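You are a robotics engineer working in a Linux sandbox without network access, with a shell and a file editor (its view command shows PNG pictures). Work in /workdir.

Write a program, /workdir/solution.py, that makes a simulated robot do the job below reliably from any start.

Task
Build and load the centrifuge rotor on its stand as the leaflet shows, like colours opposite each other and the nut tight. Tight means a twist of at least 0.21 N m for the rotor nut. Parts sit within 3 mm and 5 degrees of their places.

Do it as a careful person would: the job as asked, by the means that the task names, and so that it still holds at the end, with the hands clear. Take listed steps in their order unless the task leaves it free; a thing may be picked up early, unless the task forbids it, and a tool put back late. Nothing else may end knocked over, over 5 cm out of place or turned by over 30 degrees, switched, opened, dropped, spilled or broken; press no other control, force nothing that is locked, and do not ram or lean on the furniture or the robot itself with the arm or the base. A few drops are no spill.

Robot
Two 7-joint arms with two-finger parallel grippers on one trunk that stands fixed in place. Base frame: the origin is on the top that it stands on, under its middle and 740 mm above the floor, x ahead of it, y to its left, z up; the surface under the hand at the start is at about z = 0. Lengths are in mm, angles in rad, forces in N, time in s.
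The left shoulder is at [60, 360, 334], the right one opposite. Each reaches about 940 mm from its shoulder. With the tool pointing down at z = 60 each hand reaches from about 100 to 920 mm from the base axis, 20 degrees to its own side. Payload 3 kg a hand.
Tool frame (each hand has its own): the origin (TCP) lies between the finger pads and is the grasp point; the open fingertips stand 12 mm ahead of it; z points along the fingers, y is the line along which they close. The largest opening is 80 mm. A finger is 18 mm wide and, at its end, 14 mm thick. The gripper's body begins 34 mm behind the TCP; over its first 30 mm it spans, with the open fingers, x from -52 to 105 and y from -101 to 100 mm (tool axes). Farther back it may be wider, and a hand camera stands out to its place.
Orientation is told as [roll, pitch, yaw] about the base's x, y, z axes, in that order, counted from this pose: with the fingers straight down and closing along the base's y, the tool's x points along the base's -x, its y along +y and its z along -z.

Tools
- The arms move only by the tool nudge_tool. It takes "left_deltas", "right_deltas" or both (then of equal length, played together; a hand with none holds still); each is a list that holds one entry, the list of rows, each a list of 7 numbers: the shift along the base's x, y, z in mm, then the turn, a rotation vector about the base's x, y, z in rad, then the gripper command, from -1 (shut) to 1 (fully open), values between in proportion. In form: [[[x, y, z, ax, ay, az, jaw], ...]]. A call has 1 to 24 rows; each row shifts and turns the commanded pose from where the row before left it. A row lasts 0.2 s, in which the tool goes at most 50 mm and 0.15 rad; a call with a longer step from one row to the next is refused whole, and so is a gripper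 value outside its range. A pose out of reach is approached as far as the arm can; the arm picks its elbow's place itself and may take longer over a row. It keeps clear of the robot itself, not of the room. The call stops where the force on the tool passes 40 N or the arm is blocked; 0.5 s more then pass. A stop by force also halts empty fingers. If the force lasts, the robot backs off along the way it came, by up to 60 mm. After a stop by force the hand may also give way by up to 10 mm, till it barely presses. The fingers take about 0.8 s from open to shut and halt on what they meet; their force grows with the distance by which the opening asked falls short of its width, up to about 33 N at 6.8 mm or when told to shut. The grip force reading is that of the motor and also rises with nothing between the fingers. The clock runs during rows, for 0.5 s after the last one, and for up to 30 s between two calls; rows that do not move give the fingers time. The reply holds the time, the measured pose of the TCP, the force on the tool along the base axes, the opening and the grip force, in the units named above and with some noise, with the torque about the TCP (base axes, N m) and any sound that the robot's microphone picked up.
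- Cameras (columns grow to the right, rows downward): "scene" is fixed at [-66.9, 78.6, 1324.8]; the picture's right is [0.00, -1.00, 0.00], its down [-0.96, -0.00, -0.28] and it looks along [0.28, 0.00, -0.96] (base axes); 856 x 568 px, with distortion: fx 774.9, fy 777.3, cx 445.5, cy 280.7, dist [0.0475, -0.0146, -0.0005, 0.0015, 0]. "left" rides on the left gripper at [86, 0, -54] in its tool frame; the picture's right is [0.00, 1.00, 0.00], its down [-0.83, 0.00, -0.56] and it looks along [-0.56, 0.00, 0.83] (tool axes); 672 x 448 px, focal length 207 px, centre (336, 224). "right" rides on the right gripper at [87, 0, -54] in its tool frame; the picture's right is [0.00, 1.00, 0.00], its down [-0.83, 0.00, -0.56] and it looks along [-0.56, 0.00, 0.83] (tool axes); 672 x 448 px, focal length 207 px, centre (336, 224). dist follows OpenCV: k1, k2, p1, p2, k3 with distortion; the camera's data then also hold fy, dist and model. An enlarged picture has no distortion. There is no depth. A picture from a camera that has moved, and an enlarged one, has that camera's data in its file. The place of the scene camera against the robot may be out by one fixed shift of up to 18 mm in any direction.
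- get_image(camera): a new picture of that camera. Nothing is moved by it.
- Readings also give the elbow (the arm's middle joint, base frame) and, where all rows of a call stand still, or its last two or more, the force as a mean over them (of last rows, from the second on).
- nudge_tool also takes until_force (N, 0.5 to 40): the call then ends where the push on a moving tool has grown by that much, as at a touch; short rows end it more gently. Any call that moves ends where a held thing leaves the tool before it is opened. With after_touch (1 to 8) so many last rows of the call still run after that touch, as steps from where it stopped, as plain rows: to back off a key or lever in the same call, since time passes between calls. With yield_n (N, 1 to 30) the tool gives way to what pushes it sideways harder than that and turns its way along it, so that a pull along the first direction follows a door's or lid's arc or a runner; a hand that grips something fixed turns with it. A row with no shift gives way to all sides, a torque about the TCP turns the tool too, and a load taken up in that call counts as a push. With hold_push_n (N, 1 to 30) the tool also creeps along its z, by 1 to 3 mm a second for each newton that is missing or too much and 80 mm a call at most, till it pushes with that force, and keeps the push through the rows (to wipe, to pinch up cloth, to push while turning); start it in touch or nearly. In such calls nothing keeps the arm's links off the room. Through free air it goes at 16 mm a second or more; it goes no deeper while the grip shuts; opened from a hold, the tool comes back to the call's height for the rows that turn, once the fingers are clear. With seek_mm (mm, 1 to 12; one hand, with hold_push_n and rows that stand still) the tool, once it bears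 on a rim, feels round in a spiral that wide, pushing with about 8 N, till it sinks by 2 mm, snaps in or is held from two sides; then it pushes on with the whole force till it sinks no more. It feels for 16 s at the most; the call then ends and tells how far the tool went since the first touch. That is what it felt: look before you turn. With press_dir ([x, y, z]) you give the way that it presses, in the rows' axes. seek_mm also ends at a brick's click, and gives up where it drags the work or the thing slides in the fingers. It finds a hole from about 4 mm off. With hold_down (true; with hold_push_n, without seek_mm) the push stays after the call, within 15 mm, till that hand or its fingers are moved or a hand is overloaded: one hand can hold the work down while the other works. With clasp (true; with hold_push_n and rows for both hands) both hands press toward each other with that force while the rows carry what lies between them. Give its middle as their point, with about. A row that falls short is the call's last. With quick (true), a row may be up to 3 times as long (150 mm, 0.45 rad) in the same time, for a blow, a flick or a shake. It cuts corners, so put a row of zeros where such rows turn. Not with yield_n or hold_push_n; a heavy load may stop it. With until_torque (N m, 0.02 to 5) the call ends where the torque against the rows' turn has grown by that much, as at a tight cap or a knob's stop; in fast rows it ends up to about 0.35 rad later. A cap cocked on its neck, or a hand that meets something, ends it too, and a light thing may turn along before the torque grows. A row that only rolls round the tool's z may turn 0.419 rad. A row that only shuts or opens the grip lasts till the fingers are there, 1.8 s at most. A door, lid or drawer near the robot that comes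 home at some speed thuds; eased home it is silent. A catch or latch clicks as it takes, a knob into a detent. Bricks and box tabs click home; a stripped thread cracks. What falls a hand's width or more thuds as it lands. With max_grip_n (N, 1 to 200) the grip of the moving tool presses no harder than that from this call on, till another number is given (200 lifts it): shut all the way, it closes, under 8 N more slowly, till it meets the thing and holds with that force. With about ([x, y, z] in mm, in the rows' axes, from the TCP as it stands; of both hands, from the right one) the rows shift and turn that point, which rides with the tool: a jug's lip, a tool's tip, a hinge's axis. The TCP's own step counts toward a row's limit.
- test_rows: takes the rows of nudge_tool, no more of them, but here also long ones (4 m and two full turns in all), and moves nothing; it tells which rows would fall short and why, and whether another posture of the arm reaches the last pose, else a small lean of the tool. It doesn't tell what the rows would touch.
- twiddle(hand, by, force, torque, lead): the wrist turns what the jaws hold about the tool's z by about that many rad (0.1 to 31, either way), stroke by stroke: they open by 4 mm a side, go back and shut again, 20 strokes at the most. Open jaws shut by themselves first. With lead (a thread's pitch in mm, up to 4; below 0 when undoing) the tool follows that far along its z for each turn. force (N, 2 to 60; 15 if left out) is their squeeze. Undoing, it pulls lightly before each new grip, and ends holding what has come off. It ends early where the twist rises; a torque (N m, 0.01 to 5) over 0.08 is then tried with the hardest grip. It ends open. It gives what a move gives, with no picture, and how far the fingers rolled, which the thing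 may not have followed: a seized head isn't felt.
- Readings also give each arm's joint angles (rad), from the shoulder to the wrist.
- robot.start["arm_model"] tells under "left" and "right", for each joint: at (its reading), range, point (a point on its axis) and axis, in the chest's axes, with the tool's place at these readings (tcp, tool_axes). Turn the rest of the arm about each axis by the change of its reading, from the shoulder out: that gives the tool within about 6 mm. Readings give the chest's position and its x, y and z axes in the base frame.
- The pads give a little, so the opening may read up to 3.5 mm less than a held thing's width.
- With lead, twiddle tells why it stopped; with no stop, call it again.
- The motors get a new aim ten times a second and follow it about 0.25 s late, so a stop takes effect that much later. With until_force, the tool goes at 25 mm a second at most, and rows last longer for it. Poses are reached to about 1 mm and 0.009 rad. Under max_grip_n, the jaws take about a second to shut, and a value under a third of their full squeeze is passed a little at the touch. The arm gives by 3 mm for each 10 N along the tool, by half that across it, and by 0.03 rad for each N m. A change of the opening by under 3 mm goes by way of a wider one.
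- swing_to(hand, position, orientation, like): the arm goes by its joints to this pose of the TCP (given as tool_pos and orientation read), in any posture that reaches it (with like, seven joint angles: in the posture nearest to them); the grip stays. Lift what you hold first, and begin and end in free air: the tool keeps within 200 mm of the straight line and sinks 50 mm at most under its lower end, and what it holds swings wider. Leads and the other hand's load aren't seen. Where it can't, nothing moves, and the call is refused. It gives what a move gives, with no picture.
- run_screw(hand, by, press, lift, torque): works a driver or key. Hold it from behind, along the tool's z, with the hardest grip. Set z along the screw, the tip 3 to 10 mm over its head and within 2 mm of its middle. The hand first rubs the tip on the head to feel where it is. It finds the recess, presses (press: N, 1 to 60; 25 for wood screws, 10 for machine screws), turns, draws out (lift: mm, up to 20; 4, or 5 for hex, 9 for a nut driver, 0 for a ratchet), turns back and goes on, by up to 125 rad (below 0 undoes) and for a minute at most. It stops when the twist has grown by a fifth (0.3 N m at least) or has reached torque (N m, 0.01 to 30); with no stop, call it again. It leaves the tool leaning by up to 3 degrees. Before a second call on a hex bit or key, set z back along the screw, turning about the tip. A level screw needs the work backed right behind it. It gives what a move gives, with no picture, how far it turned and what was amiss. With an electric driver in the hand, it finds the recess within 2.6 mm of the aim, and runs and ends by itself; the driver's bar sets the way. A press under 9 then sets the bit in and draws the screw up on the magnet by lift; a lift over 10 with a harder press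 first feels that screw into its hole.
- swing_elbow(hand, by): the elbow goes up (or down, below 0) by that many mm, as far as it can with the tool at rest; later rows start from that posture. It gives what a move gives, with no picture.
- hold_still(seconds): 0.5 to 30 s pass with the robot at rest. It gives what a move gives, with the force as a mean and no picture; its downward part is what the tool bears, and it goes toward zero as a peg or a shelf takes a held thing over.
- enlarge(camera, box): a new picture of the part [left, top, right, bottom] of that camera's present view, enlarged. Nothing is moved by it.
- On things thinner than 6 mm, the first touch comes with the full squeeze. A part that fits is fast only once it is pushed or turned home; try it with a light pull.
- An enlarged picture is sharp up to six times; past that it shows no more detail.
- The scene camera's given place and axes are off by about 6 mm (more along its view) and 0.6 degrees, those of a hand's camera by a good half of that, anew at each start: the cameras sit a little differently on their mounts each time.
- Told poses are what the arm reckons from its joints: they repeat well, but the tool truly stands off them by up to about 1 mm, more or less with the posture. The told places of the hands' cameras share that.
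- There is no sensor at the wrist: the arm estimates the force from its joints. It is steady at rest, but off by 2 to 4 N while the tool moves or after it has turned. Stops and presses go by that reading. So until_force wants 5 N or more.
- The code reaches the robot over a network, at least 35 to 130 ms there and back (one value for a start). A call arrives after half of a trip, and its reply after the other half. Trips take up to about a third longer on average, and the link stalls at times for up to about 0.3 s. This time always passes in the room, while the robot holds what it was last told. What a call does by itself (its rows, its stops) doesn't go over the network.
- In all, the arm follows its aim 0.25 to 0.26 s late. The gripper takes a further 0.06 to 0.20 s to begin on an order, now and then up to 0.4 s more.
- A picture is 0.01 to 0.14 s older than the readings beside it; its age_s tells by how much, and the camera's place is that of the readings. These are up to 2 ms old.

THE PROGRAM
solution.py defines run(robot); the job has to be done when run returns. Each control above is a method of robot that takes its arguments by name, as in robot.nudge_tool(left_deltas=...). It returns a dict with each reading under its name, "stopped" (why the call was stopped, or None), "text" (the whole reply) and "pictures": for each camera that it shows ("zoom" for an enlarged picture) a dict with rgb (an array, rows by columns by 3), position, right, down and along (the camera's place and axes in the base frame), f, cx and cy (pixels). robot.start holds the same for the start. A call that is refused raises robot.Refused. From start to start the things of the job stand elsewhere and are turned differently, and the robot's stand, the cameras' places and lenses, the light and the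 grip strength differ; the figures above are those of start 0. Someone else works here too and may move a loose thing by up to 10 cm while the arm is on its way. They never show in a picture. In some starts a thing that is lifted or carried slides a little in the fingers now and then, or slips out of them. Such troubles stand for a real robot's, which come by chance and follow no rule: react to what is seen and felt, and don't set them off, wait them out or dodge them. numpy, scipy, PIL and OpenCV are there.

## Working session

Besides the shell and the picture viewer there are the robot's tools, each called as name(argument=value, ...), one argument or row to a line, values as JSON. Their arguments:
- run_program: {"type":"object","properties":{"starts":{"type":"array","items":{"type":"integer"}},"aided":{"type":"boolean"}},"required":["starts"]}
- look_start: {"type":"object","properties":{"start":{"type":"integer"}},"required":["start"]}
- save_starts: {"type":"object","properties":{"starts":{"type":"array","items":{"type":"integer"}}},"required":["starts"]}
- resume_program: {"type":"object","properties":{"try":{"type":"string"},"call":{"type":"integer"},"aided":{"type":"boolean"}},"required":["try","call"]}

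Start 0 reads:
time: 0.0
left_tool_pos: [595.9, 295.8, 334.3]
left_orientation: [0.0, 0.0, -0.002]
left_ft_force: [0.0, 0.0, 0.0]
left_moment: [0.0, 0.0, 0.0]
left_gripper_width: 79.9
left_grasp_force: 0.0
left_joint angles: [0.072, -0.023, 0.047, 2.091, 0.002, 1.075, 0.117]
left_elbow: [135.0, 351.0, 652.0]
right_tool_pos: [503.3, -119.2, 327.0]
right_orientation: [0.0, 0.0, 0.0]
right_ft_force: [0.0, 0.0, 0.0]
right_moment: [0.0, 0.0, 0.0]
right_gripper_width: 79.9
right_grasp_force: 0.0
right_joint angles: [0.264, -0.124, 0.227, 2.225, 0.031, 1.038, 0.473]
right_elbow: [94.1, -331.0, 658.0]
chest position: [0.1, 0.0, 333.9]
chest axes: [[1.0, 0.0, 0.0], [0.0, 1.0, 0.0], [0.0, 0.0, 1.0]]
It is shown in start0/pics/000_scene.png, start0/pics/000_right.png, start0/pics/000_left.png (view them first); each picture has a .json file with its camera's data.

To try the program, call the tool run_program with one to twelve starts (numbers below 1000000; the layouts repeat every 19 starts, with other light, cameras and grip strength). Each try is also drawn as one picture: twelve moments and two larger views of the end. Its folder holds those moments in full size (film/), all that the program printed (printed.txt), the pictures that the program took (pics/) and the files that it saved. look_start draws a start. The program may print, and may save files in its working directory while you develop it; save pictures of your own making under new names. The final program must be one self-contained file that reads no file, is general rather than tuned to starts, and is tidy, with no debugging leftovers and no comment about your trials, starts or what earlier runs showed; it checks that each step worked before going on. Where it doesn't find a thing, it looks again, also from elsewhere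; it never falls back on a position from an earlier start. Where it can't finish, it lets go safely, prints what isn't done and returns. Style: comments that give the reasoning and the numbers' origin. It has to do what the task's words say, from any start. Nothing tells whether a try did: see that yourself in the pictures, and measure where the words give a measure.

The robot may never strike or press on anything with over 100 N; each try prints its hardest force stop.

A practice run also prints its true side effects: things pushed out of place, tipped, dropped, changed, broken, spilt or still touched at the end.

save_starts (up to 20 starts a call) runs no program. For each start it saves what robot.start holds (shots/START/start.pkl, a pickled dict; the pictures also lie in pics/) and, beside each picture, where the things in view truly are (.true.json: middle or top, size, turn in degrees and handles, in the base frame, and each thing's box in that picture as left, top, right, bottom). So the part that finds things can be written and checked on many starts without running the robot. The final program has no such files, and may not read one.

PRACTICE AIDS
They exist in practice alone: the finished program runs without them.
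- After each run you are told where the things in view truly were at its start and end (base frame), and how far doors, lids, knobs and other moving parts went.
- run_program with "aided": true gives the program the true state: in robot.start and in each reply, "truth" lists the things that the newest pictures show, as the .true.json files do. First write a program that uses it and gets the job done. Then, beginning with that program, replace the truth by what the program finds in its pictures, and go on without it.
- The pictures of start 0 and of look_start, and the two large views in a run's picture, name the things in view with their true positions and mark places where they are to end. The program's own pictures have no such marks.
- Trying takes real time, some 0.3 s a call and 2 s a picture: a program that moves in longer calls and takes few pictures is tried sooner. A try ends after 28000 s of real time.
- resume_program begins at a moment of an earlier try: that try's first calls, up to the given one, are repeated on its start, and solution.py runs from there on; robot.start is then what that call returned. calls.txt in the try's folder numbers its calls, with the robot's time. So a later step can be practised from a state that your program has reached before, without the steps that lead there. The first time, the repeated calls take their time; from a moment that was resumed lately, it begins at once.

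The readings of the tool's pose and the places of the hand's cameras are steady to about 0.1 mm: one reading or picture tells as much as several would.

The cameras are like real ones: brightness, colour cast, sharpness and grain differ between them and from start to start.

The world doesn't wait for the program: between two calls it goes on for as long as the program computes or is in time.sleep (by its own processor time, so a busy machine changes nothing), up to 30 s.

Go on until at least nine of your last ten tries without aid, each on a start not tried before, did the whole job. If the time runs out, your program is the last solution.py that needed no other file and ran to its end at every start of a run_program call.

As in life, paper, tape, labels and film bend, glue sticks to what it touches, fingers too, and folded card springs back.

```bash
cd /workdir; ls -laR . | head -50; cat start0/pics/*.json; nproc; free -g; python3 -c "import cv2, scipy, numpy; print(cv2.__version__, scipy.__version__, numpy.__version__)"; pip list 2>/dev/null
```

```text
.:
total 16
drwxr-xr-x  4 agent agent 4096 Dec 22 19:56 .
drwxr-xr-x 22 root  root  4096 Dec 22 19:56 ..
drwxr-xr-x  2 agent agent 4096 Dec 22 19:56 pics
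drwxr-xr-x  3 agent agent 4096 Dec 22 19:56 start0

./pics:
total 8
drwxr-xr-x 2 agent agent 4096 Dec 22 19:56 .
drwxr-xr-x 4 agent agent 4096 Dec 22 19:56 ..

./start0:
total 12
drwxr-xr-x 3 agent agent 4096 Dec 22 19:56 .
drwxr-xr-x 4 agent agent 4096 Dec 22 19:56 ..
drwxr-xr-x 2 agent agent 4096 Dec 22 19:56 pics

./start0/pics:
total 1528
drwxr-xr-x 2 agent agent   4096 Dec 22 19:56 .
drwxr-xr-x 3 agent agent   4096 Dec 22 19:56 ..
-rw-r--r-- 1 agent agent    191 Jan  1  1970 000_left.json
-rw-r--r-- 1 agent agent 440483 Jan  1  1970 000_left.png
-rw-r--r-- 1 agent agent    192 Jan  1  1970 000_right.json
-rw-r--r-- 1 agent agent 378973 Jan  1  1970 000_right.png
-rw-r--r-- 1 agent agent    269 Jan  1  1970 000_scene.json
-rw-r--r-- 1 agent agent 719004 Jan  1  1970 000_scene.png
{"position": [510.4, 295.6, 388.4], "right": [0.001, 1.0, 0.0009], "down": [0.8275, -0.0013, 0.5616], "along": [0.5616, 0.0002, -0.8275], "f": 207.2, "cx": 336.0, "cy": 224.0, "age_s": 0.021}{"position": [416.5, -119.8, 379.5], "right": [-0.001, 1.0, 0.0007], "down": [0.8264, 0.0004, 0.5631], "along": [0.5631, 0.0011, -0.8264], "f": 207.2, "cx": 336.0, "cy": 224.0, "age_s": 0.037}{"position": [-66.9, 78.6, 1324.8], "right": [0.0002, -1.0, 0.0], "down": [-0.9597, -0.0002, -0.281], "along": [0.281, 0.0001, -0.9597], "f": 774.9, "cx": 445.5, "cy": 280.7, "fy": 777.3, "dist": [0.0475, -0.0146, -0.0005, 0.0015, 0], "model": "radial", "age_s": 0.041}2
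               total        used        free      shared  buff/cache   available
Mem:               3           0           3           0           0           3
Swap:              0           0           0
4.12.0 1.16.1 2.3.5
```

View /workdir/start0/pics/000_scene.png

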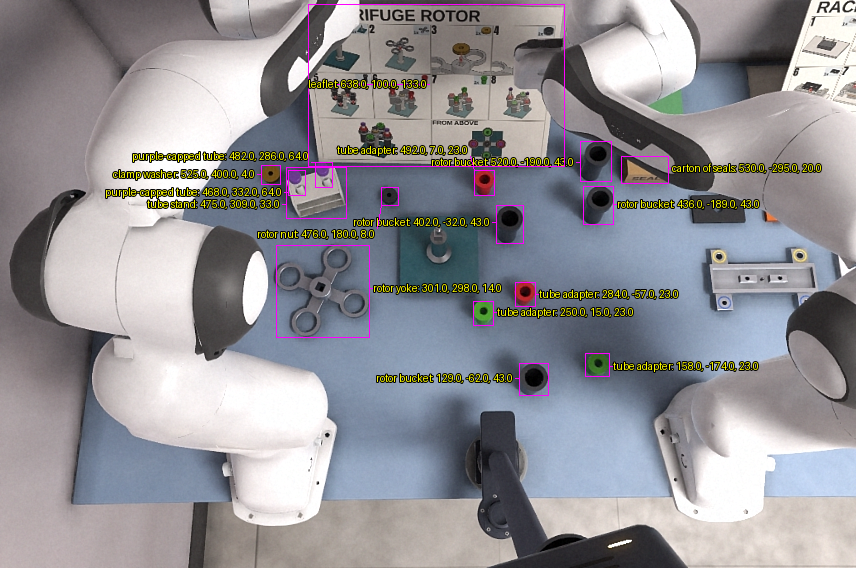

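View /workdir/start0/pics/000_right.png

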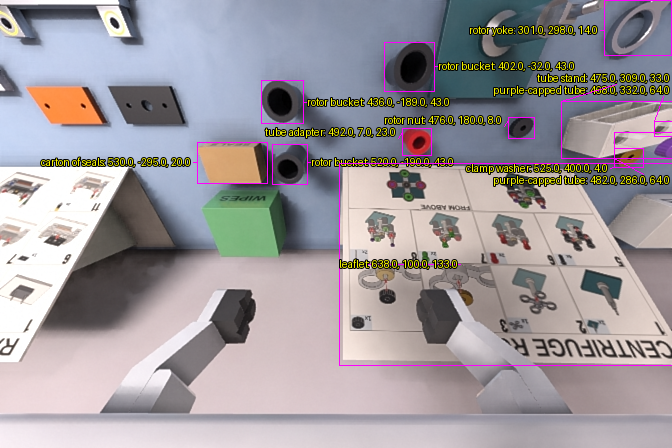

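View /workdir/start0/pics/000_left.png

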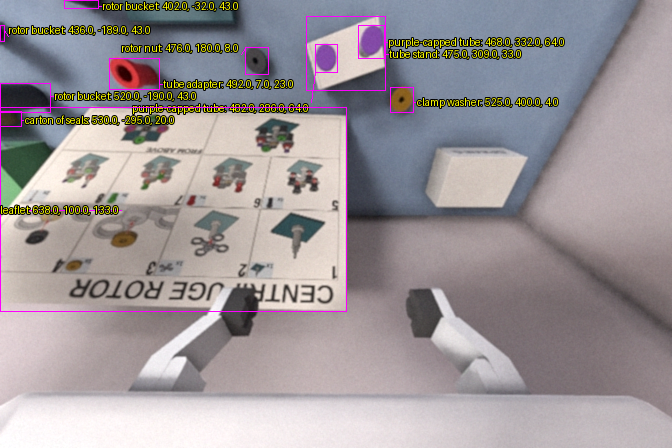

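save_starts(
  starts=[0,1,2,3,4,5,6,7,8,9,10,11,12,13,14,15,16,17,18],
)

```text
shots/0: start.pkl, pics/000_scene.true.json, pics/000_right.true.json, pics/000_left.true.json
shots/1: start.pkl, pics/000_scene.true.json, pics/000_right.true.json, pics/000_left.true.json
shots/2: start.pkl, pics/000_scene.true.json, pics/000_right.true.json, pics/000_left.true.json
shots/3: start.pkl, pics/000_scene.true.json, pics/000_right.true.json, pics/000_left.true.json
shots/4: start.pkl, pics/000_scene.true.json, pics/000_right.true.json, pics/000_left.true.json
shots/5: start.pkl, pics/000_scene.true.json, pics/000_right.true.json, pics/000_left.true.json
shots/6: start.pkl, pics/000_scene.true.json, pics/000_right.true.json, pics/000_left.true.json
shots/7: start.pkl, pics/000_scene.true.json, pics/000_right.true.json, pics/000_left.true.json
shots/8: start.pkl, pics/000_scene.true.json, pics/000_right.true.json, pics/000_left.true.json
shots/9: start.pkl, pics/000_scene.true.json, pics/000_right.true.json, pics/000_left.true.json
shots/10: start.pkl, pics/000_scene.true.json, pics/000_right.true.json, pics/000_left.true.json
shots/11: start.pkl, pics/000_scene.true.json, pics/000_right.true.json, pics/000_left.true.json
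shots/12: start.pkl, pics/000_scene.true.json, pics/000_right.true.json, pics/000_left.true.json
shots/13: start.pkl, pics/000_scene.true.json, pics/000_right.true.json, pics/000_left.true.json
shots/14: start.pkl, pics/000_scene.true.json, pics/000_right.true.json, pics/000_left.true.json
shots/15: start.pkl, pics/000_scene.true.json, pics/000_right.true.json, pics/000_left.true.json
shots/16: start.pkl, pics/000_scene.true.json, pics/000_right.true.json, pics/000_left.true.json
shots/17: start.pkl, pics/000_scene.true.json, pics/000_right.true.json, pics/000_left.true.json
shots/18: start.pkl, pics/000_scene.true.json, pics/000_right.true.json, pics/000_left.true.json
```

look_start(
  start=1,
)

```text
time: 0.0
left_tool_pos: [543.5, 133.6, 287.0]
left_orientation: [0.0, 0.0, 0.002]
left_ft_force: [0.0, 0.0, 0.0]
left_moment: [0.0, 0.0, 0.0]
left_gripper_width: 80.0
left_grasp_force: 0.1
left_joint angles: [0.347, 0.009, 0.091, 2.178, -0.002, 0.953, 0.44]
left_elbow: [137.0, 323.9, 649.0]
right_tool_pos: [410.0, -319.3, 253.4]
right_orientation: [0.0, 0.002, 0.002]
right_ft_force: [0.0, 0.0, 0.0]
right_moment: [0.0, 0.0, 0.0]
right_gripper_width: 80.0
right_grasp_force: 0.0
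right_joint angles: [0.058, -0.501, 0.061, 2.787, 0.038, 0.855, 0.084]
right_elbow: [-19.0, -360.1, 650.9]
chest position: [0.2, -0.1, 334.0]
chest axes: [[1.0, 0.0004, 0.0], [-0.0004, 1.0, 0.0], [0.0, 0.0, 1.0]]
pictures: runs/002_start1/pics/000_scene.png, runs/002_start1/pics/000_right.png, runs/002_start1/pics/000_left.png
```

```bash
cd /workdir; ls -R shots/0 runs; cat shots/0/pics/000_scene.true.json; echo; python3 -c "
import pickle
d=pickle.load(open('shots/0/start.pkl','rb'))
for k,v in d.items():
    if k=='pictures':
        for c,p in v.items(): print(c,{a:(b.shape if a=='rgb' else b) for a,b in p.items()})
    else: print(k,v)
"
```

```text
runs:
002_start1

runs/002_start1:
pics

runs/002_start1/pics:
000_left.json
000_left.png
000_right.json
000_right.png
000_scene.json
000_scene.png

shots/0:
pics
start.pkl

shots/0/pics:
000_left.json
000_left.png
000_left.true.json
000_right.json
000_right.png
000_right.true.json
000_scene.json
000_scene.png
000_scene.true.json
{"time_s": 0.0, "things": [{"name": "rotor yoke", "centre": [301.0, 298.0, 14.0], "size": [176.0, 176.0, 28.0], "yaw": -114.0, "tilt": 0, "foot_top_z": [0.0, 28.0], "box": [276, 245, 369, 337]}, {"name": "clamp washer", "centre": [525.0, 400.0, 4.0], "size": [34.0, 34.0, 8.0], "yaw": -90.0, "tilt": 0, "foot_top_z": [0.0, 8.0], "box": [261, 165, 280, 184]}, {"name": "rotor bucket", "centre": [402.0, -32.0, 43.0], "size": [45.0, 45.0, 85.0], "yaw": -156.0, "tilt": 0, "foot_top_z": [0.0, 85.0], "box": [496, 205, 523, 243]}, {"name": "tube adapter", "centre": [284.0, -57.0, 23.0], "size": [35.0, 35.0, 46.0], "yaw": 170.0, "tilt": 0, "foot_top_z": [0.0, 46.0], "box": [515, 282, 535, 306]}, {"name": "rotor bucket", "centre": [436.0, -189.0, 43.0], "size": [45.0, 45.0, 85.0], "yaw": 171.0, "tilt": 0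, "foot_top_z": [0.0, 85.0], "box": [583, 186, 613, 224]}, {"name": "tube adapter", "centre": [158.0, -174.0, 23.0], "size": [35.0, 35.0, 46.0], "yaw": -143.0, "tilt": 0, "foot_top_z": [0.0, 46.0], "box": [585, 353, 609, 376]}, {"name": "rotor bucket", "centre": [520.0, -190.0, 43.0], "size": [45.0, 45.0, 85.0], "yaw": -103.0, "tilt": 0, "foot_top_z": [0.0, 85.0], "box": [580, 141, 611, 181]}, {"name": "tube adapter", "centre": [492.0, 7.0, 23.0], "size": [35.0, 35.0, 46.0], "yaw": -15.0, "tilt": 0, "foot_top_z": [0.0, 46.0], "box": [474, 170, 494, 195]}, {"name": "rotor bucket", "centre": [129.0, -62.0, 43.0], "size": [45.0, 45.0, 85.0], "yaw": -133.0, "tilt": 0, "foot_top_z": [0.0, 85.0], "box": [519, 363, 548, 395]}, {"name": "tube adapter", "centre": [250.0, 15.0, 23.0], "size": [35.0, 35.0, 46.0], "yaw": 54.0, "tilt": 0, "foot_top_z": [0.0, 46.0], "box": [473, 301, 493, 325]}, {"name": "purple-capped tube", "centre": [482.0, 286.0, 64.0], "size": [22.0, 22.0, 120.0], "yaw": -74.0, "tilt": 0, "foot_top_z": [4.0, 124.0], "box": [315, 162, 332, 187]}, {"name": "purple-capped tube", "centre": [468.0, 332.0, 64.0], "size": [22.0, 22.0, 120.0], "yaw": -74.0, "tilt": 0, "foot_top_z": [4.0, 124.0], "box": [288, 170, 305, 195]}, {"name": "rotor nut", "centre": [476.0, 180.0, 8.0], "size": [30.0, 30.0, 16.0], "yaw": 93.0, "tilt": 0, "foot_top_z": [0.0, 16.0], "box": [381, 187, 398, 205]}, {"name": "leaflet", "centre": [638.0, 100.0, 133.0], "size": [420.0, 193.0, 265.0], "yaw": -92.0, "tilt": 0, "foot_top_z": [0.0, 265.0], "box": [308, 4, 564, 166]}, {"name": "tube stand", "centre": [475.0, 309.0, 33.0], "size": [88.0, 48.0, 65.0], "yaw": -74.0, "tilt": 0, "foot_top_z": [0.0, 65.0], "box": [286, 167, 346, 218]}, {"name": "carton of seals", "centre": [530.0, -295.0, 20.0], "size":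 [90.0, 60.0, 40.0], "yaw": -90.0, "tilt": 0, "foot_top_z": [0.0, 40.0], "box": [621, 156, 668, 183]}]}
stopped None
text time: 0.0
left_tool_pos: [595.9, 295.8, 334.3]
left_orientation: [0.0, 0.0, -0.002]
left_ft_force: [0.0, 0.0, 0.0]
left_moment: [0.0, 0.0, 0.0]
left_gripper_width: 79.9
left_grasp_force: 0.0
left_joint angles: [0.072, -0.023, 0.047, 2.091, 0.002, 1.075, 0.117]
left_elbow: [135.0, 351.0, 652.0]
right_tool_pos: [503.3, -119.2, 327.0]
right_orientation: [0.0, 0.0, 0.0]
right_ft_force: [0.0, 0.0, 0.0]
right_moment: [0.0, 0.0, 0.0]
right_gripper_width: 79.9
right_grasp_force: 0.0
right_joint angles: [0.264, -0.124, 0.227, 2.225, 0.031, 1.038, 0.473]
right_elbow: [94.1, -331.0, 658.0]
chest position: [0.1, 0.0, 333.9]
chest axes: [[1.0, 0.0, 0.0], [0.0, 1.0, 0.0], [0.0, 0.0, 1.0]]
time 0.0
left_tool_pos [595.9, 295.8, 334.3]
left_orientation [0.0, 0.0, -0.002]
left_ft_force [0.0, 0.0, 0.0]
left_moment [0.0, 0.0, 0.0]
left_gripper_width 79.9
left_grasp_force 0.0
left_joint angles [0.072, -0.023, 0.047, 2.091, 0.002, 1.075, 0.117]
left_elbow [135.0, 351.0, 652.0]
right_tool_pos [503.3, -119.2, 327.0]
right_orientation [0.0, 0.0, 0.0]
right_ft_force [0.0, 0.0, 0.0]
right_moment [0.0, 0.0, 0.0]
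right_gripper_width 79.9
right_grasp_force 0.0
right_joint angles [0.264, -0.124, 0.227, 2.225, 0.031, 1.038, 0.473]
right_elbow [94.1, -331.0, 658.0]
chest position [0.1, 0.0, 333.9]
chest axes [[1.0, 0.0, 0.0], [0.0, 1.0, 0.0], [0.0, 0.0, 1.0]]
scene {'position': array([ -66.9,   78.6, 1324.8]), 'right': array([ 2.e-04, -1.e+00,  0.e+00]), 'down': array([-9.597e-01, -2.000e-04, -2.810e-01]), 'along': array([ 2.810e-01,  1.000e-04, -9.597e-01]), 'f': 774.9, 'cx': 445.5, 'cy': 280.7, 'fy': 777.3, 'dist': array([ 0.0475, -0.0146, -0.0005,  0.0015,  0.    ]), 'model': 'radial', 'age_s': 0.041, 'rgb': (568, 856, 3)}
right {'position': array([ 416.5, -119.8,  379.5]), 'right': array([-1.e-03,  1.e+00,  7.e-04]), 'down': array([8.264e-01, 4.000e-04, 5.631e-01]), 'along': array([ 0.5631,  0.0011, -0.8264]), 'f': 207.2, 'cx': 336.0, 'cy': 224.0, 'age_s': 0.037, 'rgb': (448, 672, 3)}
left {'position': array([510.4, 295.6, 388.4]), 'right': array([1.e-03, 1.e+00, 9.e-04]), 'down': array([ 0.8275, -0.0013,  0.5616]), 'along': array([ 5.616e-01,  2.000e-04, -8.275e-01]), 'f': 207.2, 'cx': 336.0, 'cy': 224.0, 'age_s': 0.021, 'rgb': (448, 672, 3)}
arm_model {'left': {'at': [0.07121, -0.02339, 0.04765, 2.09073, 0.00105, 1.07495, 0.11711], 'range': [[-2.86234, 2.86234], [-1.72788, 1.72788], [-2.86234, 2.86234], [0.10472, 3.03687], [-2.86234, 2.86234], [-0.57596, 3.12414], [-3.64774, 2.07694]], 'point': [[60.0, 360.0, 0.0], [60.0, 360.0, 0.0], [52.6, 360.5, 315.9], [134.5, 350.8, 317.9], [508.8, 306.2, 207.4], [508.8, 306.2, 207.4], [596.1, 295.9, 100.4]], 'axis': [[0.0, 0.0, -1.0], [0.0711, 0.9975, 0.0], [0.0233, -0.0017, -0.9997], [0.1185, 0.993, 0.0011], [-0.8731, 0.1036, 0.4765], [0.118, 0.993, 0.0002], [0.0008, -0.0003, 1.0]], 'slides': [False, False, False, False, False, False, False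], 'tcp': [596.0, 295.9, 0.4], 'tool_axes': [[-1.0, 0.0012, 0.0008], [0.0012, 1.0, 0.0003], [-0.0008, 0.0003, -1.0]]}, 'right': {'at': [0.2632, -0.12462, 0.22759, 2.2246, 0.03211, 1.03795, 0.47229], 'range': [[-2.86234, 2.86234], [-1.72788, 1.72788], [-2.86234, 2.86234], [0.10472, 3.03687], [-2.86234, 2.86234], [-0.57596, 3.12414], [-3.64774, 2.07694]], 'point': [[60.0, -360.0, 0.0], [60.0, -360.0, 0.0], [22.1, -370.2, 313.6], [94.2, -331.5, 323.6], [424.9, -159.4, 199.8], [424.9, -159.4, 199.8], [503.3, -119.4, 92.9]], 'axis': [[0.0, 0.0, 1.0], [-0.2601, 0.9656, 0.0], [-0.12, -0.0323, 0.9922], [-0.4696, 0.8824, -0.0281], [0.7673, 0.3922, -0.5074], [-0.4553, 0.8903, -0.0003], [0.0008, 0.0001, -1.0]], 'slides': [False, False, False, False, False, False, False], 'tcp': [503.4, -119.4, -7.1], 'tool_axes': [[-1.0, -0.0004, -0.0008], [-0.0004, 1.0, 0.0001], [0.0008, 0.0001, -1.0]]}}
```

View /workdir/runs/002_start1/pics/000_scene.png

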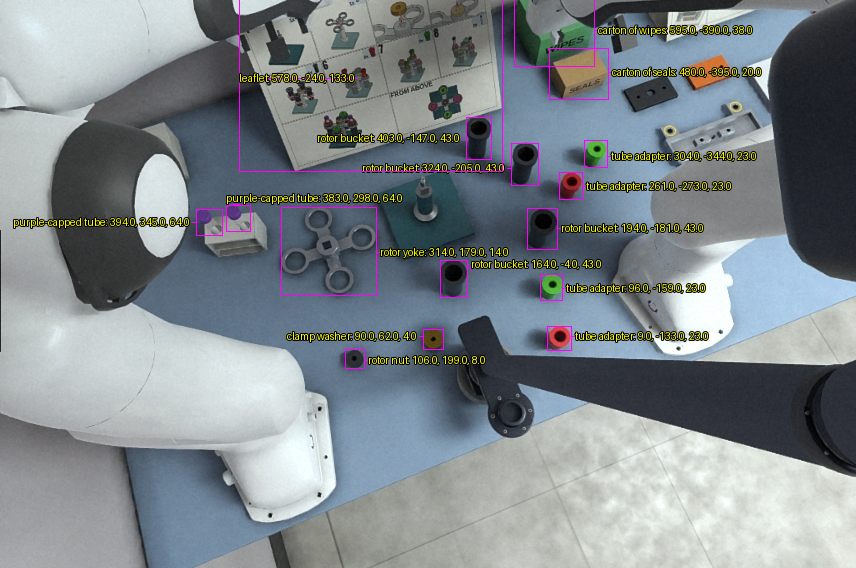

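```bash
cd /workdir; mkdir -p v; python3 -c "
import pickle, numpy as np, cv2, json
ims=[]
for s in range(19):
    d=pickle.load(open(f'shots/{s}/start.pkl','rb'))
    p=d['pictures']['scene']
    print(s,p['position'],p['along'].round(2),p['right'].round(2),p['f'],p['rgb'].shape,d['left_tool_pos'],d['right_tool_pos'])
    im=p['rgb'][:,:,::-1].copy(); cv2.putText(im,str(s),(10,40),0,1.4,(0,0,255),3)
    ims.append(im)
ims.append(ims[0]*0)
for k in range(5):
    a=ims[4*k:4*k+4]
    cv2.imwrite(f'v/m{k}.jpg',np.vstack([np.hstack(a[:2]),np.hstack(a[2:])]))
"
```

```text
0 [ -66.9   78.6 1324.8] [ 0.28  0.   -0.96] [ 0. -1.  0.] 774.9 (568, 856, 3) [595.9, 295.8, 334.3] [503.3, -119.2, 327.0]
1 [-116.3  122.9  993.7] [ 0.31 -0.12 -0.94] [-0.36 -0.93  0.  ] 587.4 (568, 856, 3) [543.5, 133.6, 287.0] [410.0, -319.3, 253.4]
2 [ -76.2 -123.6 1008.2] [ 0.4   0.14 -0.91] [ 0.32 -0.95  0.  ] 540.6 (568, 856, 3) [519.7, 410.9, 332.8] [514.3, -122.2, 256.7]
3 [  43.6  -77.  1075.4] [ 0.17 -0.   -0.98] [-0.02 -1.    0.  ] 557.9 (568, 856, 3) [543.4, 158.7, 264.4] [566.5, -252.1, 267.0]
4 [  89.9  -95.6 1014.7] [ 0.17  0.1  -0.98] [ 0.5  -0.86  0.  ] 549.9 (568, 856, 3) [515.8, 270.8, 340.1] [549.1, -185.3, 325.0]
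5 [ 146.8 -871.8  430.1] [ 0.31  0.88 -0.35] [ 0.94 -0.33  0.  ] 773.5 (568, 856, 3) [494.5, 212.6, 286.0] [636.7, -228.2, 271.1]
6 [-86.4   8.9 872. ] [ 0.45  0.05 -0.89] [ 0.12 -0.99  0.  ] 405.4 (568, 856, 3) [588.7, 360.6, 287.5] [517.3, -147.6, 344.4]
7 [-8.980e+01 -8.000e-01  8.691e+02] [ 0.42 -0.   -0.91] [-0.01 -1.    0.  ] 410.2 (568, 856, 3) [538.3, 167.0, 264.0] [583.3, -370.4, 324.9]
8 [   3.7  -91.9 1045.5] [ 0.18  0.09 -0.98] [ 0.43 -0.9   0.  ] 519.3 (568, 856, 3) [557.0, 288.0, 250.8] [581.0, -198.3, 263.3]
9 [  95.9 -157.1 1017.9] [ 0.17  0.18 -0.97] [ 0.72 -0.69  0.  ] 563.5 (568, 856, 3) [550.5, 233.7, 293.7] [630.6, -171.0, 303.8]
10 [  -3.8 -124.3 1312.3] [ 0.26  0.18 -0.95] [ 0.57 -0.82  0.  ] 774.9 (568, 856, 3) [424.0, 379.0, 358.4] [595.6, -29.5, 306.6]
11 [  47.7 -688.1  710.5] [ 0.4   0.62 -0.68] [ 0.84 -0.54  0.  ] 624.9 (568, 856, 3) [523.8, 273.4, 269.6] [582.0, -191.8, 292.1]
12 [ 178.  -736.5  675.3] [ 0.17  0.75 -0.64] [ 0.98 -0.22  0.  ] 610.8 (568, 856, 3) [587.0, 92.3, 286.3] [440.4, -319.6, 322.4]
13 [  70.6   36.2 1075. ] [ 0.21 -0.01 -0.98] [-0.05 -1.    0.  ] 490.1 (568, 856, 3) [555.8, 354.8, 279.6] [529.7, -67.6, 308.6]
14 [ -28.7   59.1 1007.5] [ 0.34 -0.11 -0.93] [-0.32 -0.95  0.  ] 774.9 (568, 856, 3) [532.6, 172.4, 261.6] [433.6, -308.6, 281.0]
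15 [  76.3 -153.4  983.3] [ 0.23  0.14 -0.96] [ 0.53 -0.85  0.  ] 452.9 (568, 856, 3) [600.4, 115.5, 352.4] [481.6, -333.2, 248.5]
16 [ -78.9    1.5 1063.4] [ 0.35  0.05 -0.94] [ 0.14 -0.99  0.  ] 736.7 (568, 856, 3) [477.3, 408.4, 276.6] [525.4, -30.5, 269.8]
17 [ 124.5  -38.5 1061.6] [ 0.12  0.01 -0.99] [ 0.1  -0.99  0.  ] 574.1 (568, 856, 3) [599.4, 298.1, 271.9] [609.3, -192.8, 308.6]
18 [ 151.4 -790.3  413.7] [ 0.3   0.88 -0.36] [ 0.95 -0.32  0.  ] 708.5 (568, 856, 3) [574.1, 189.2, 329.4] [641.8, -209.6, 315.0]
```

View /workdir/v/m0.jpg

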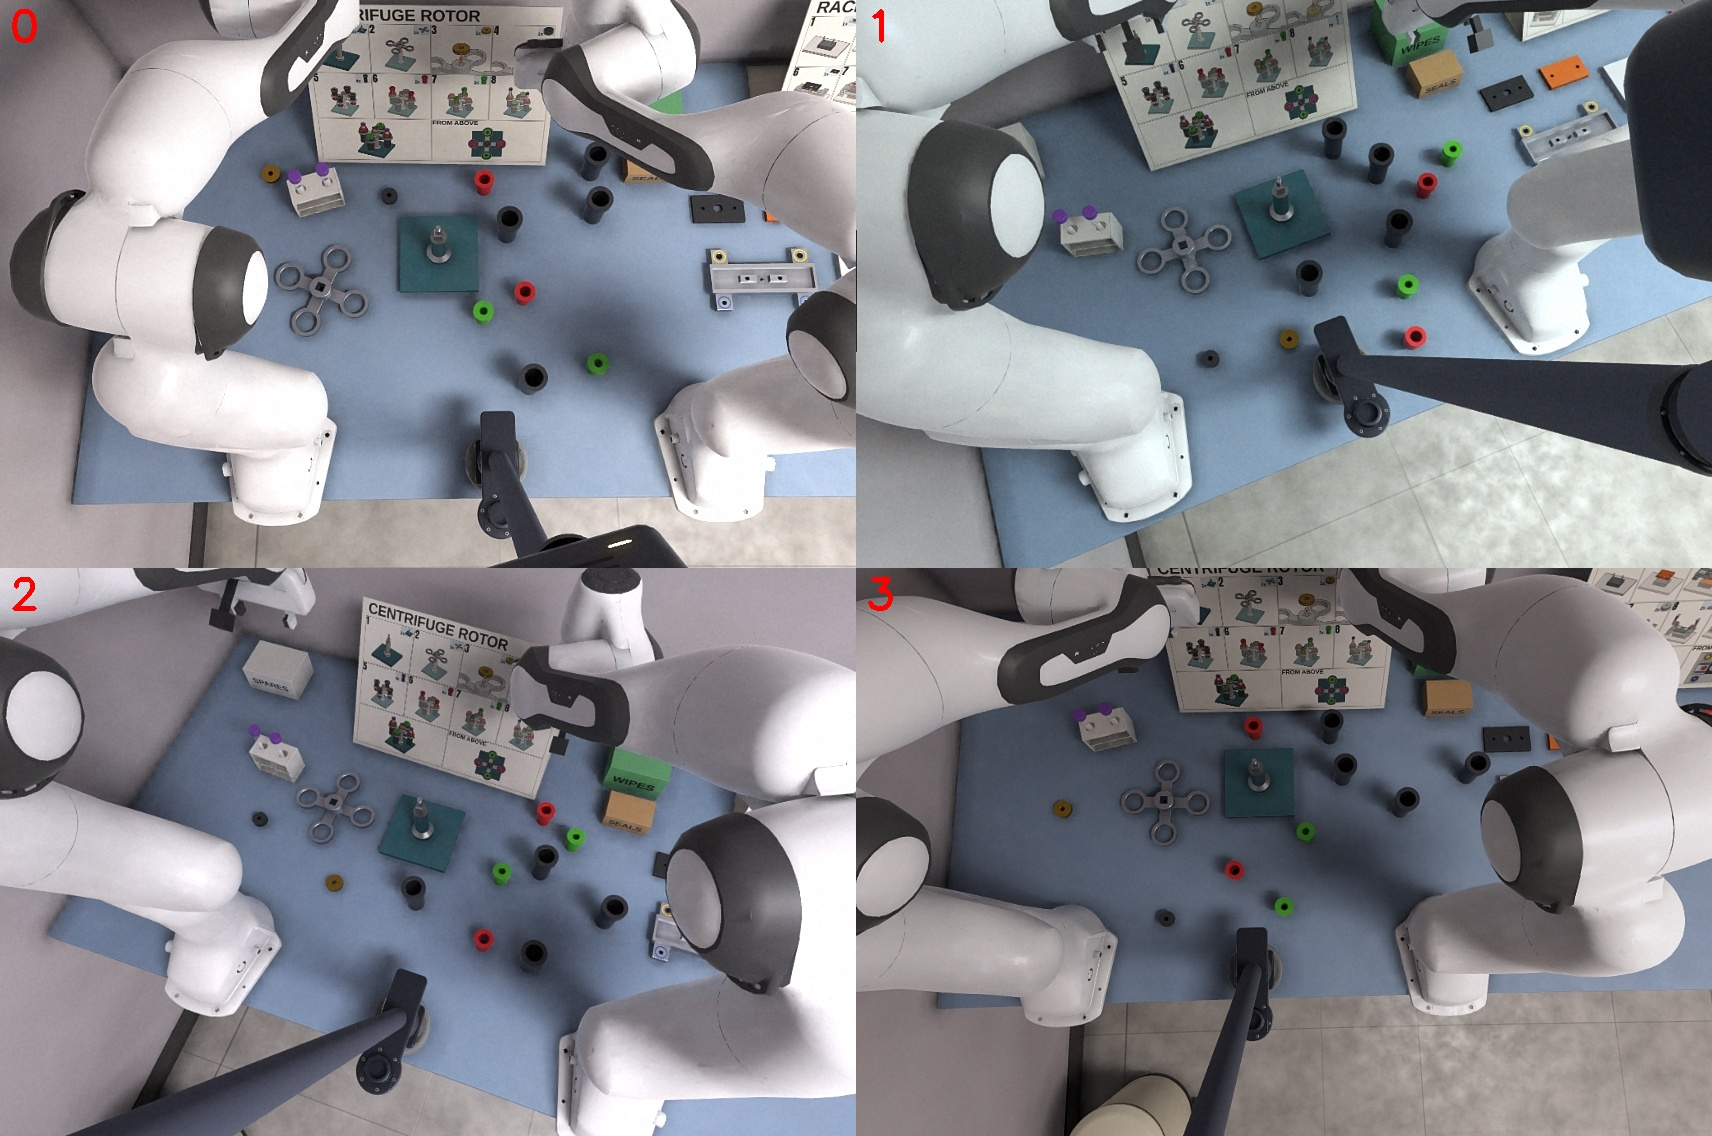

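View /workdir/v/m1.jpg

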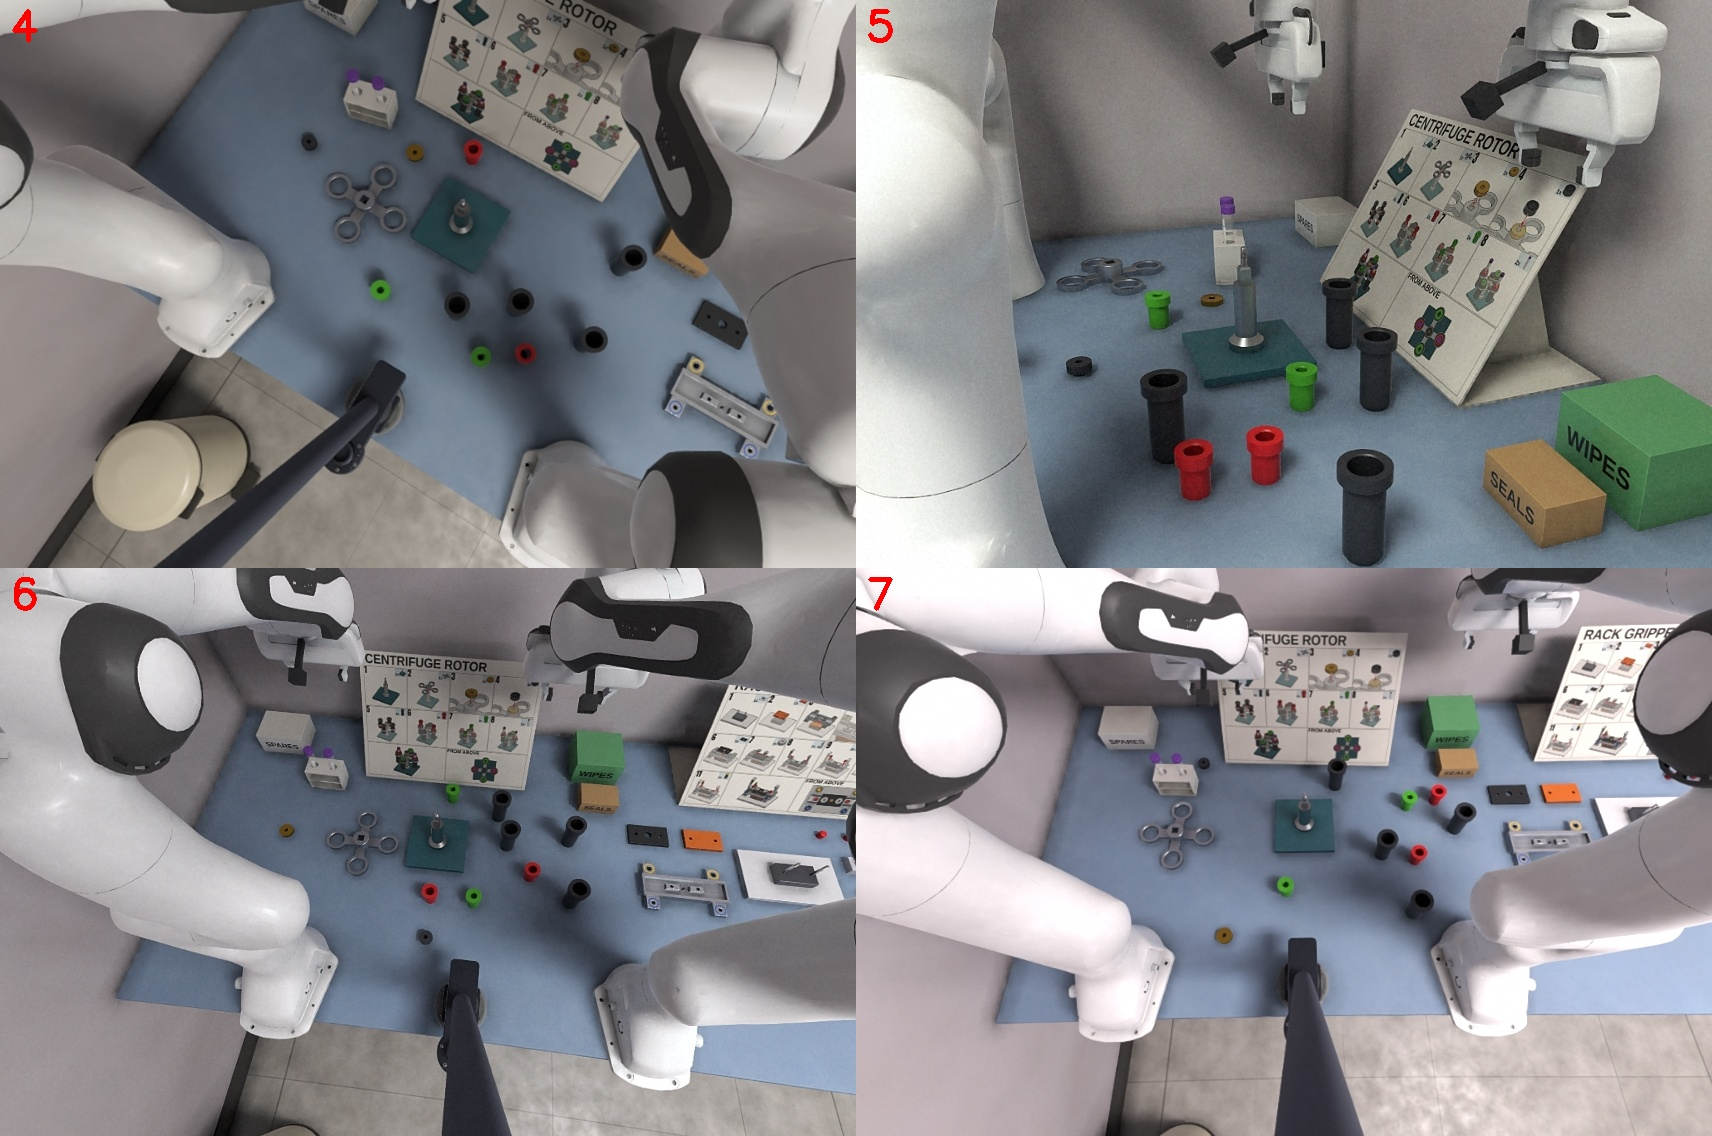

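```bash
cd /workdir; python3 -c "
import pickle, numpy as np, cv2, json
ims=[]
for s in range(8,19):
    d=pickle.load(open(f'shots/{s}/start.pkl','rb'))
    p=d['pictures']['scene']
    im=p['rgb'][:,:,::-1].copy(); cv2.putText(im,str(s),(10,40),0,1.4,(0,0,255),3)
    ims.append(cv2.resize(im,None,fx=0.7,fy=0.7,interpolation=cv2.INTER_AREA))
ims.append(ims[0]*0)
cv2.imwrite('v/m2.jpg',np.vstack([np.hstack(ims[3*k:3*k+3]) for k in range(4)]))
for s in range(19):
    T={}
    for c in ['scene','left','right']:
        for t in json.load(open(f'shots/{s}/pics/000_{c}.true.json'))['things']:
            T[(t['name'],tuple(t['centre']))]=t
    print(s, '; '.join(f\"{k[0].split()[-1]} {int(k[1][0])},{int(k[1][1])}\"+(f\" y{t['yaw']:.0f}\" if k[0] in('rotor yoke','tube stand','leaflet') else '') for k,t in sorted(T.items()) if 'carton' not in k[0]))
print(set((t['name'],tuple(t['size'])) for s in range(19) for c in ['scene','left','right'] for t in json.load(open(f'shots/{s}/pics/000_{c}.true.json'))['things']))
"
```

```text
0 washer 525,400; leaflet 638,100 y-92; tube 468,332; tube 482,286; bucket 129,-62; bucket 402,-32; bucket 436,-189; bucket 520,-190; nut 476,180; yoke 301,298 y-114; adapter 158,-174; adapter 250,15; adapter 284,-57; adapter 492,7; stand 475,309 y-74
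1 washer 90,62; leaflet 578,-24 y-92; tube 383,298; tube 394,345; bucket 164,-4; bucket 194,-181; bucket 324,-205; bucket 403,-147; nut 106,199; yoke 314,179 y-90; adapter 9,-133; adapter 96,-159; adapter 261,-273; adapter 304,-344
2 washer 208,220; leaflet 616,99 y-92; tube 420,412; tube 423,460; bucket 174,-183; bucket 220,54; bucket 298,-297; bucket 356,-159; nut 287,419; yoke 364,285 y-93; adapter 182,-93; adapter 318,-88; adapter 433,-205; adapter 472,-136
3 washer 320,381; leaflet 615,-59 y-90; tube 467,311; tube 478,264; bucket 305,-291; bucket 371,-427; bucket 373,-178; bucket 462,-155; nut 98,170; yoke 329,177 y-92; adapter 113,-56; adapter 185,37; adapter 256,-100; adapter 472,-2; stand 473,288 y-76
4 washer 446,192; leaflet 639,40 y-90; tube 473,332; tube 484,285; bucket 218,-37; bucket 280,-127; bucket 286,-265; bucket 446,-257; nut 356,378; yoke 309,219 y179; adapter 166,-117; adapter 177,98; adapter 211,-181; adapter 494,90; stand 478,308 y-77
5 washer 363,183; leaflet 642,-5 y-89; tube 413,267; tube 422,313; bucket 233,-201; bucket 359,-398; bucket 468,-177; bucket 489,-16; nut 161,13; yoke 233,341 y17; adapter 246,-270; adapter 276,124; adapter 314,-269; adapter 390,-152; stand 418,290 y-102
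6 washer 360,466; leaflet 642,95 y-90; tube 520,372; tube 520,420; bucket 252,-224; bucket 380,-76; bucket 408,-223; bucket 460,-52; nut 132,87; yoke 348,273 y-89; adapter 226,-7; adapter 226,90; adapter 304,-134; adapter 501,68; stand 520,396 y-91
7 washer 104,165; leaflet 641,-23 y-92; tube 479,277; tube 481,325; bucket 151,-243; bucket 290,-188; bucket 354,-366; bucket 480,-89; nut 546,244; yoke 345,291 y176; adapter 202,34; adapter 274,-263; adapter 417,-260; adapter 433,-331; stand 480,301 y-92
8 washer 316,-247; leaflet 646,-19 y-91; tube 365,195; tube 367,243; bucket 228,-310; bucket 284,-161; bucket 425,-312; bucket 446,-160; nut 545,259; yoke 213,330 y2; adapter 87,-141; adapter 201,-163; adapter 220,85; adapter 495,-79; stand 366,219 y-92
9 washer 498,126; leaflet 645,77 y-89; tube 485,293; tube 502,338; bucket 97,-1; bucket 321,-106; bucket 375,-279; bucket 423,-159; nut 248,28; yoke 336,291 y-104; adapter 139,-105; adapter 163,100; adapter 248,-39; adapter 339,-177; stand 494,316 y-110
10 washer 197,437; leaflet 644,95 y-89; tube 491,431; tube 498,384; bucket 199,-135; bucket 276,-223; bucket 377,-56; bucket 487,-195; nut 205,215; yoke 350,304 y-89; adapter 224,70; adapter 230,-53; adapter 434,-136; adapter 480,114; stand 494,407 y-81
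11 leaflet 639,0 y-89; tube 523,263; tube 544,306; bucket 288,-422; bucket 369,-250; bucket 476,-168; bucket 528,-279; yoke 329,181 y-89; adapter 217,-54; adapter 289,-127; adapter 295,-194; adapter 442,-346; stand 533,284 y-117
12 washer 399,167; leaflet 634,-32 y-85; tube 446,254; tube 448,302; bucket 104,-65; bucket 229,27; bucket 314,-317; bucket 553,-305; nut 177,141; yoke 237,309 y-162; adapter 194,-326; adapter 322,-249; adapter 339,-383; adapter 420,-222; stand 447,278 y-93
13 washer 242,-10; leaflet 639,90 y-90; tube 523,363; tube 544,406; bucket 327,-46; bucket 380,-266; bucket 496,90; bucket 497,-158; nut 167,76; yoke 342,293 y-83; adapter 119,-141; adapter 137,197; adapter 401,-72; adapter 495,17; stand 533,385 y-116
14 washer 458,-128; leaflet 634,-4 y-91; tube 538,323; tube 553,277; bucket 106,-54; bucket 310,-273; bucket 311,-170; bucket 419,-393; nut 153,258; yoke 347,210 y-83; adapter 262,-347; adapter 278,-425; adapter 385,-157; adapter 483,-17; stand 545,300 y-72
15 washer 86,16; leaflet 579,35 y-90; tube 391,295; tube 398,342; bucket 80,-135; bucket 269,-382; bucket 364,-169; bucket 495,-237; nut 138,118; yoke 305,163 y-90; adapter 159,-83; adapter 202,-224; adapter 268,-167; adapter 313,-274
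16 washer 130,237; leaflet 595,69 y-88; tube 519,327; tube 541,370; bucket 173,-15; bucket 274,-265; bucket 305,-44; bucket 445,175; nut 448,432; yoke 302,271 y-86; adapter 26,-126; adapter 90,-45; adapter 120,104; adapter 363,-126; stand 530,348 y-117
17 washer 234,19; leaflet 642,-7 y-91; tube 510,290; tube 515,242; bucket 198,-235; bucket 265,-153; bucket 327,-278; bucket 442,-150; nut 206,316; yoke 366,168 y-88; adapter 148,83; adapter 465,-300; adapter 479,-228; adapter 541,-264; stand 512,266 y-84
18 washer 467,493; leaflet 645,51 y-90; tube 484,285; tube 491,332; bucket 180,60; bucket 384,-242; bucket 406,-126; bucket 489,-101; nut 144,161; yoke 337,275 y-92; adapter 127,-141; adapter 215,-73; adapter 300,-327; adapter 499,-7
{('leaflet', (420.0, 193.0, 265.0)), ('rotor bucket', (45.0, 45.0, 85.0)), ('clamp washer', (34.0, 34.0, 8.0)), ('rotor nut', (30.0, 30.0, 16.0)), ('tube stand', (88.0, 48.0, 65.0)), ('carton of seals', (90.0, 60.0, 40.0)), ('tube adapter', (35.0, 35.0, 46.0)), ('purple-capped tube', (22.0, 22.0, 120.0)), ('carton of spares', (120.0, 90.0, 60.0)), ('carton of wipes', (115.0, 110.0, 75.0)), ('rotor yoke', (176.0, 176.0, 28.0))}
```

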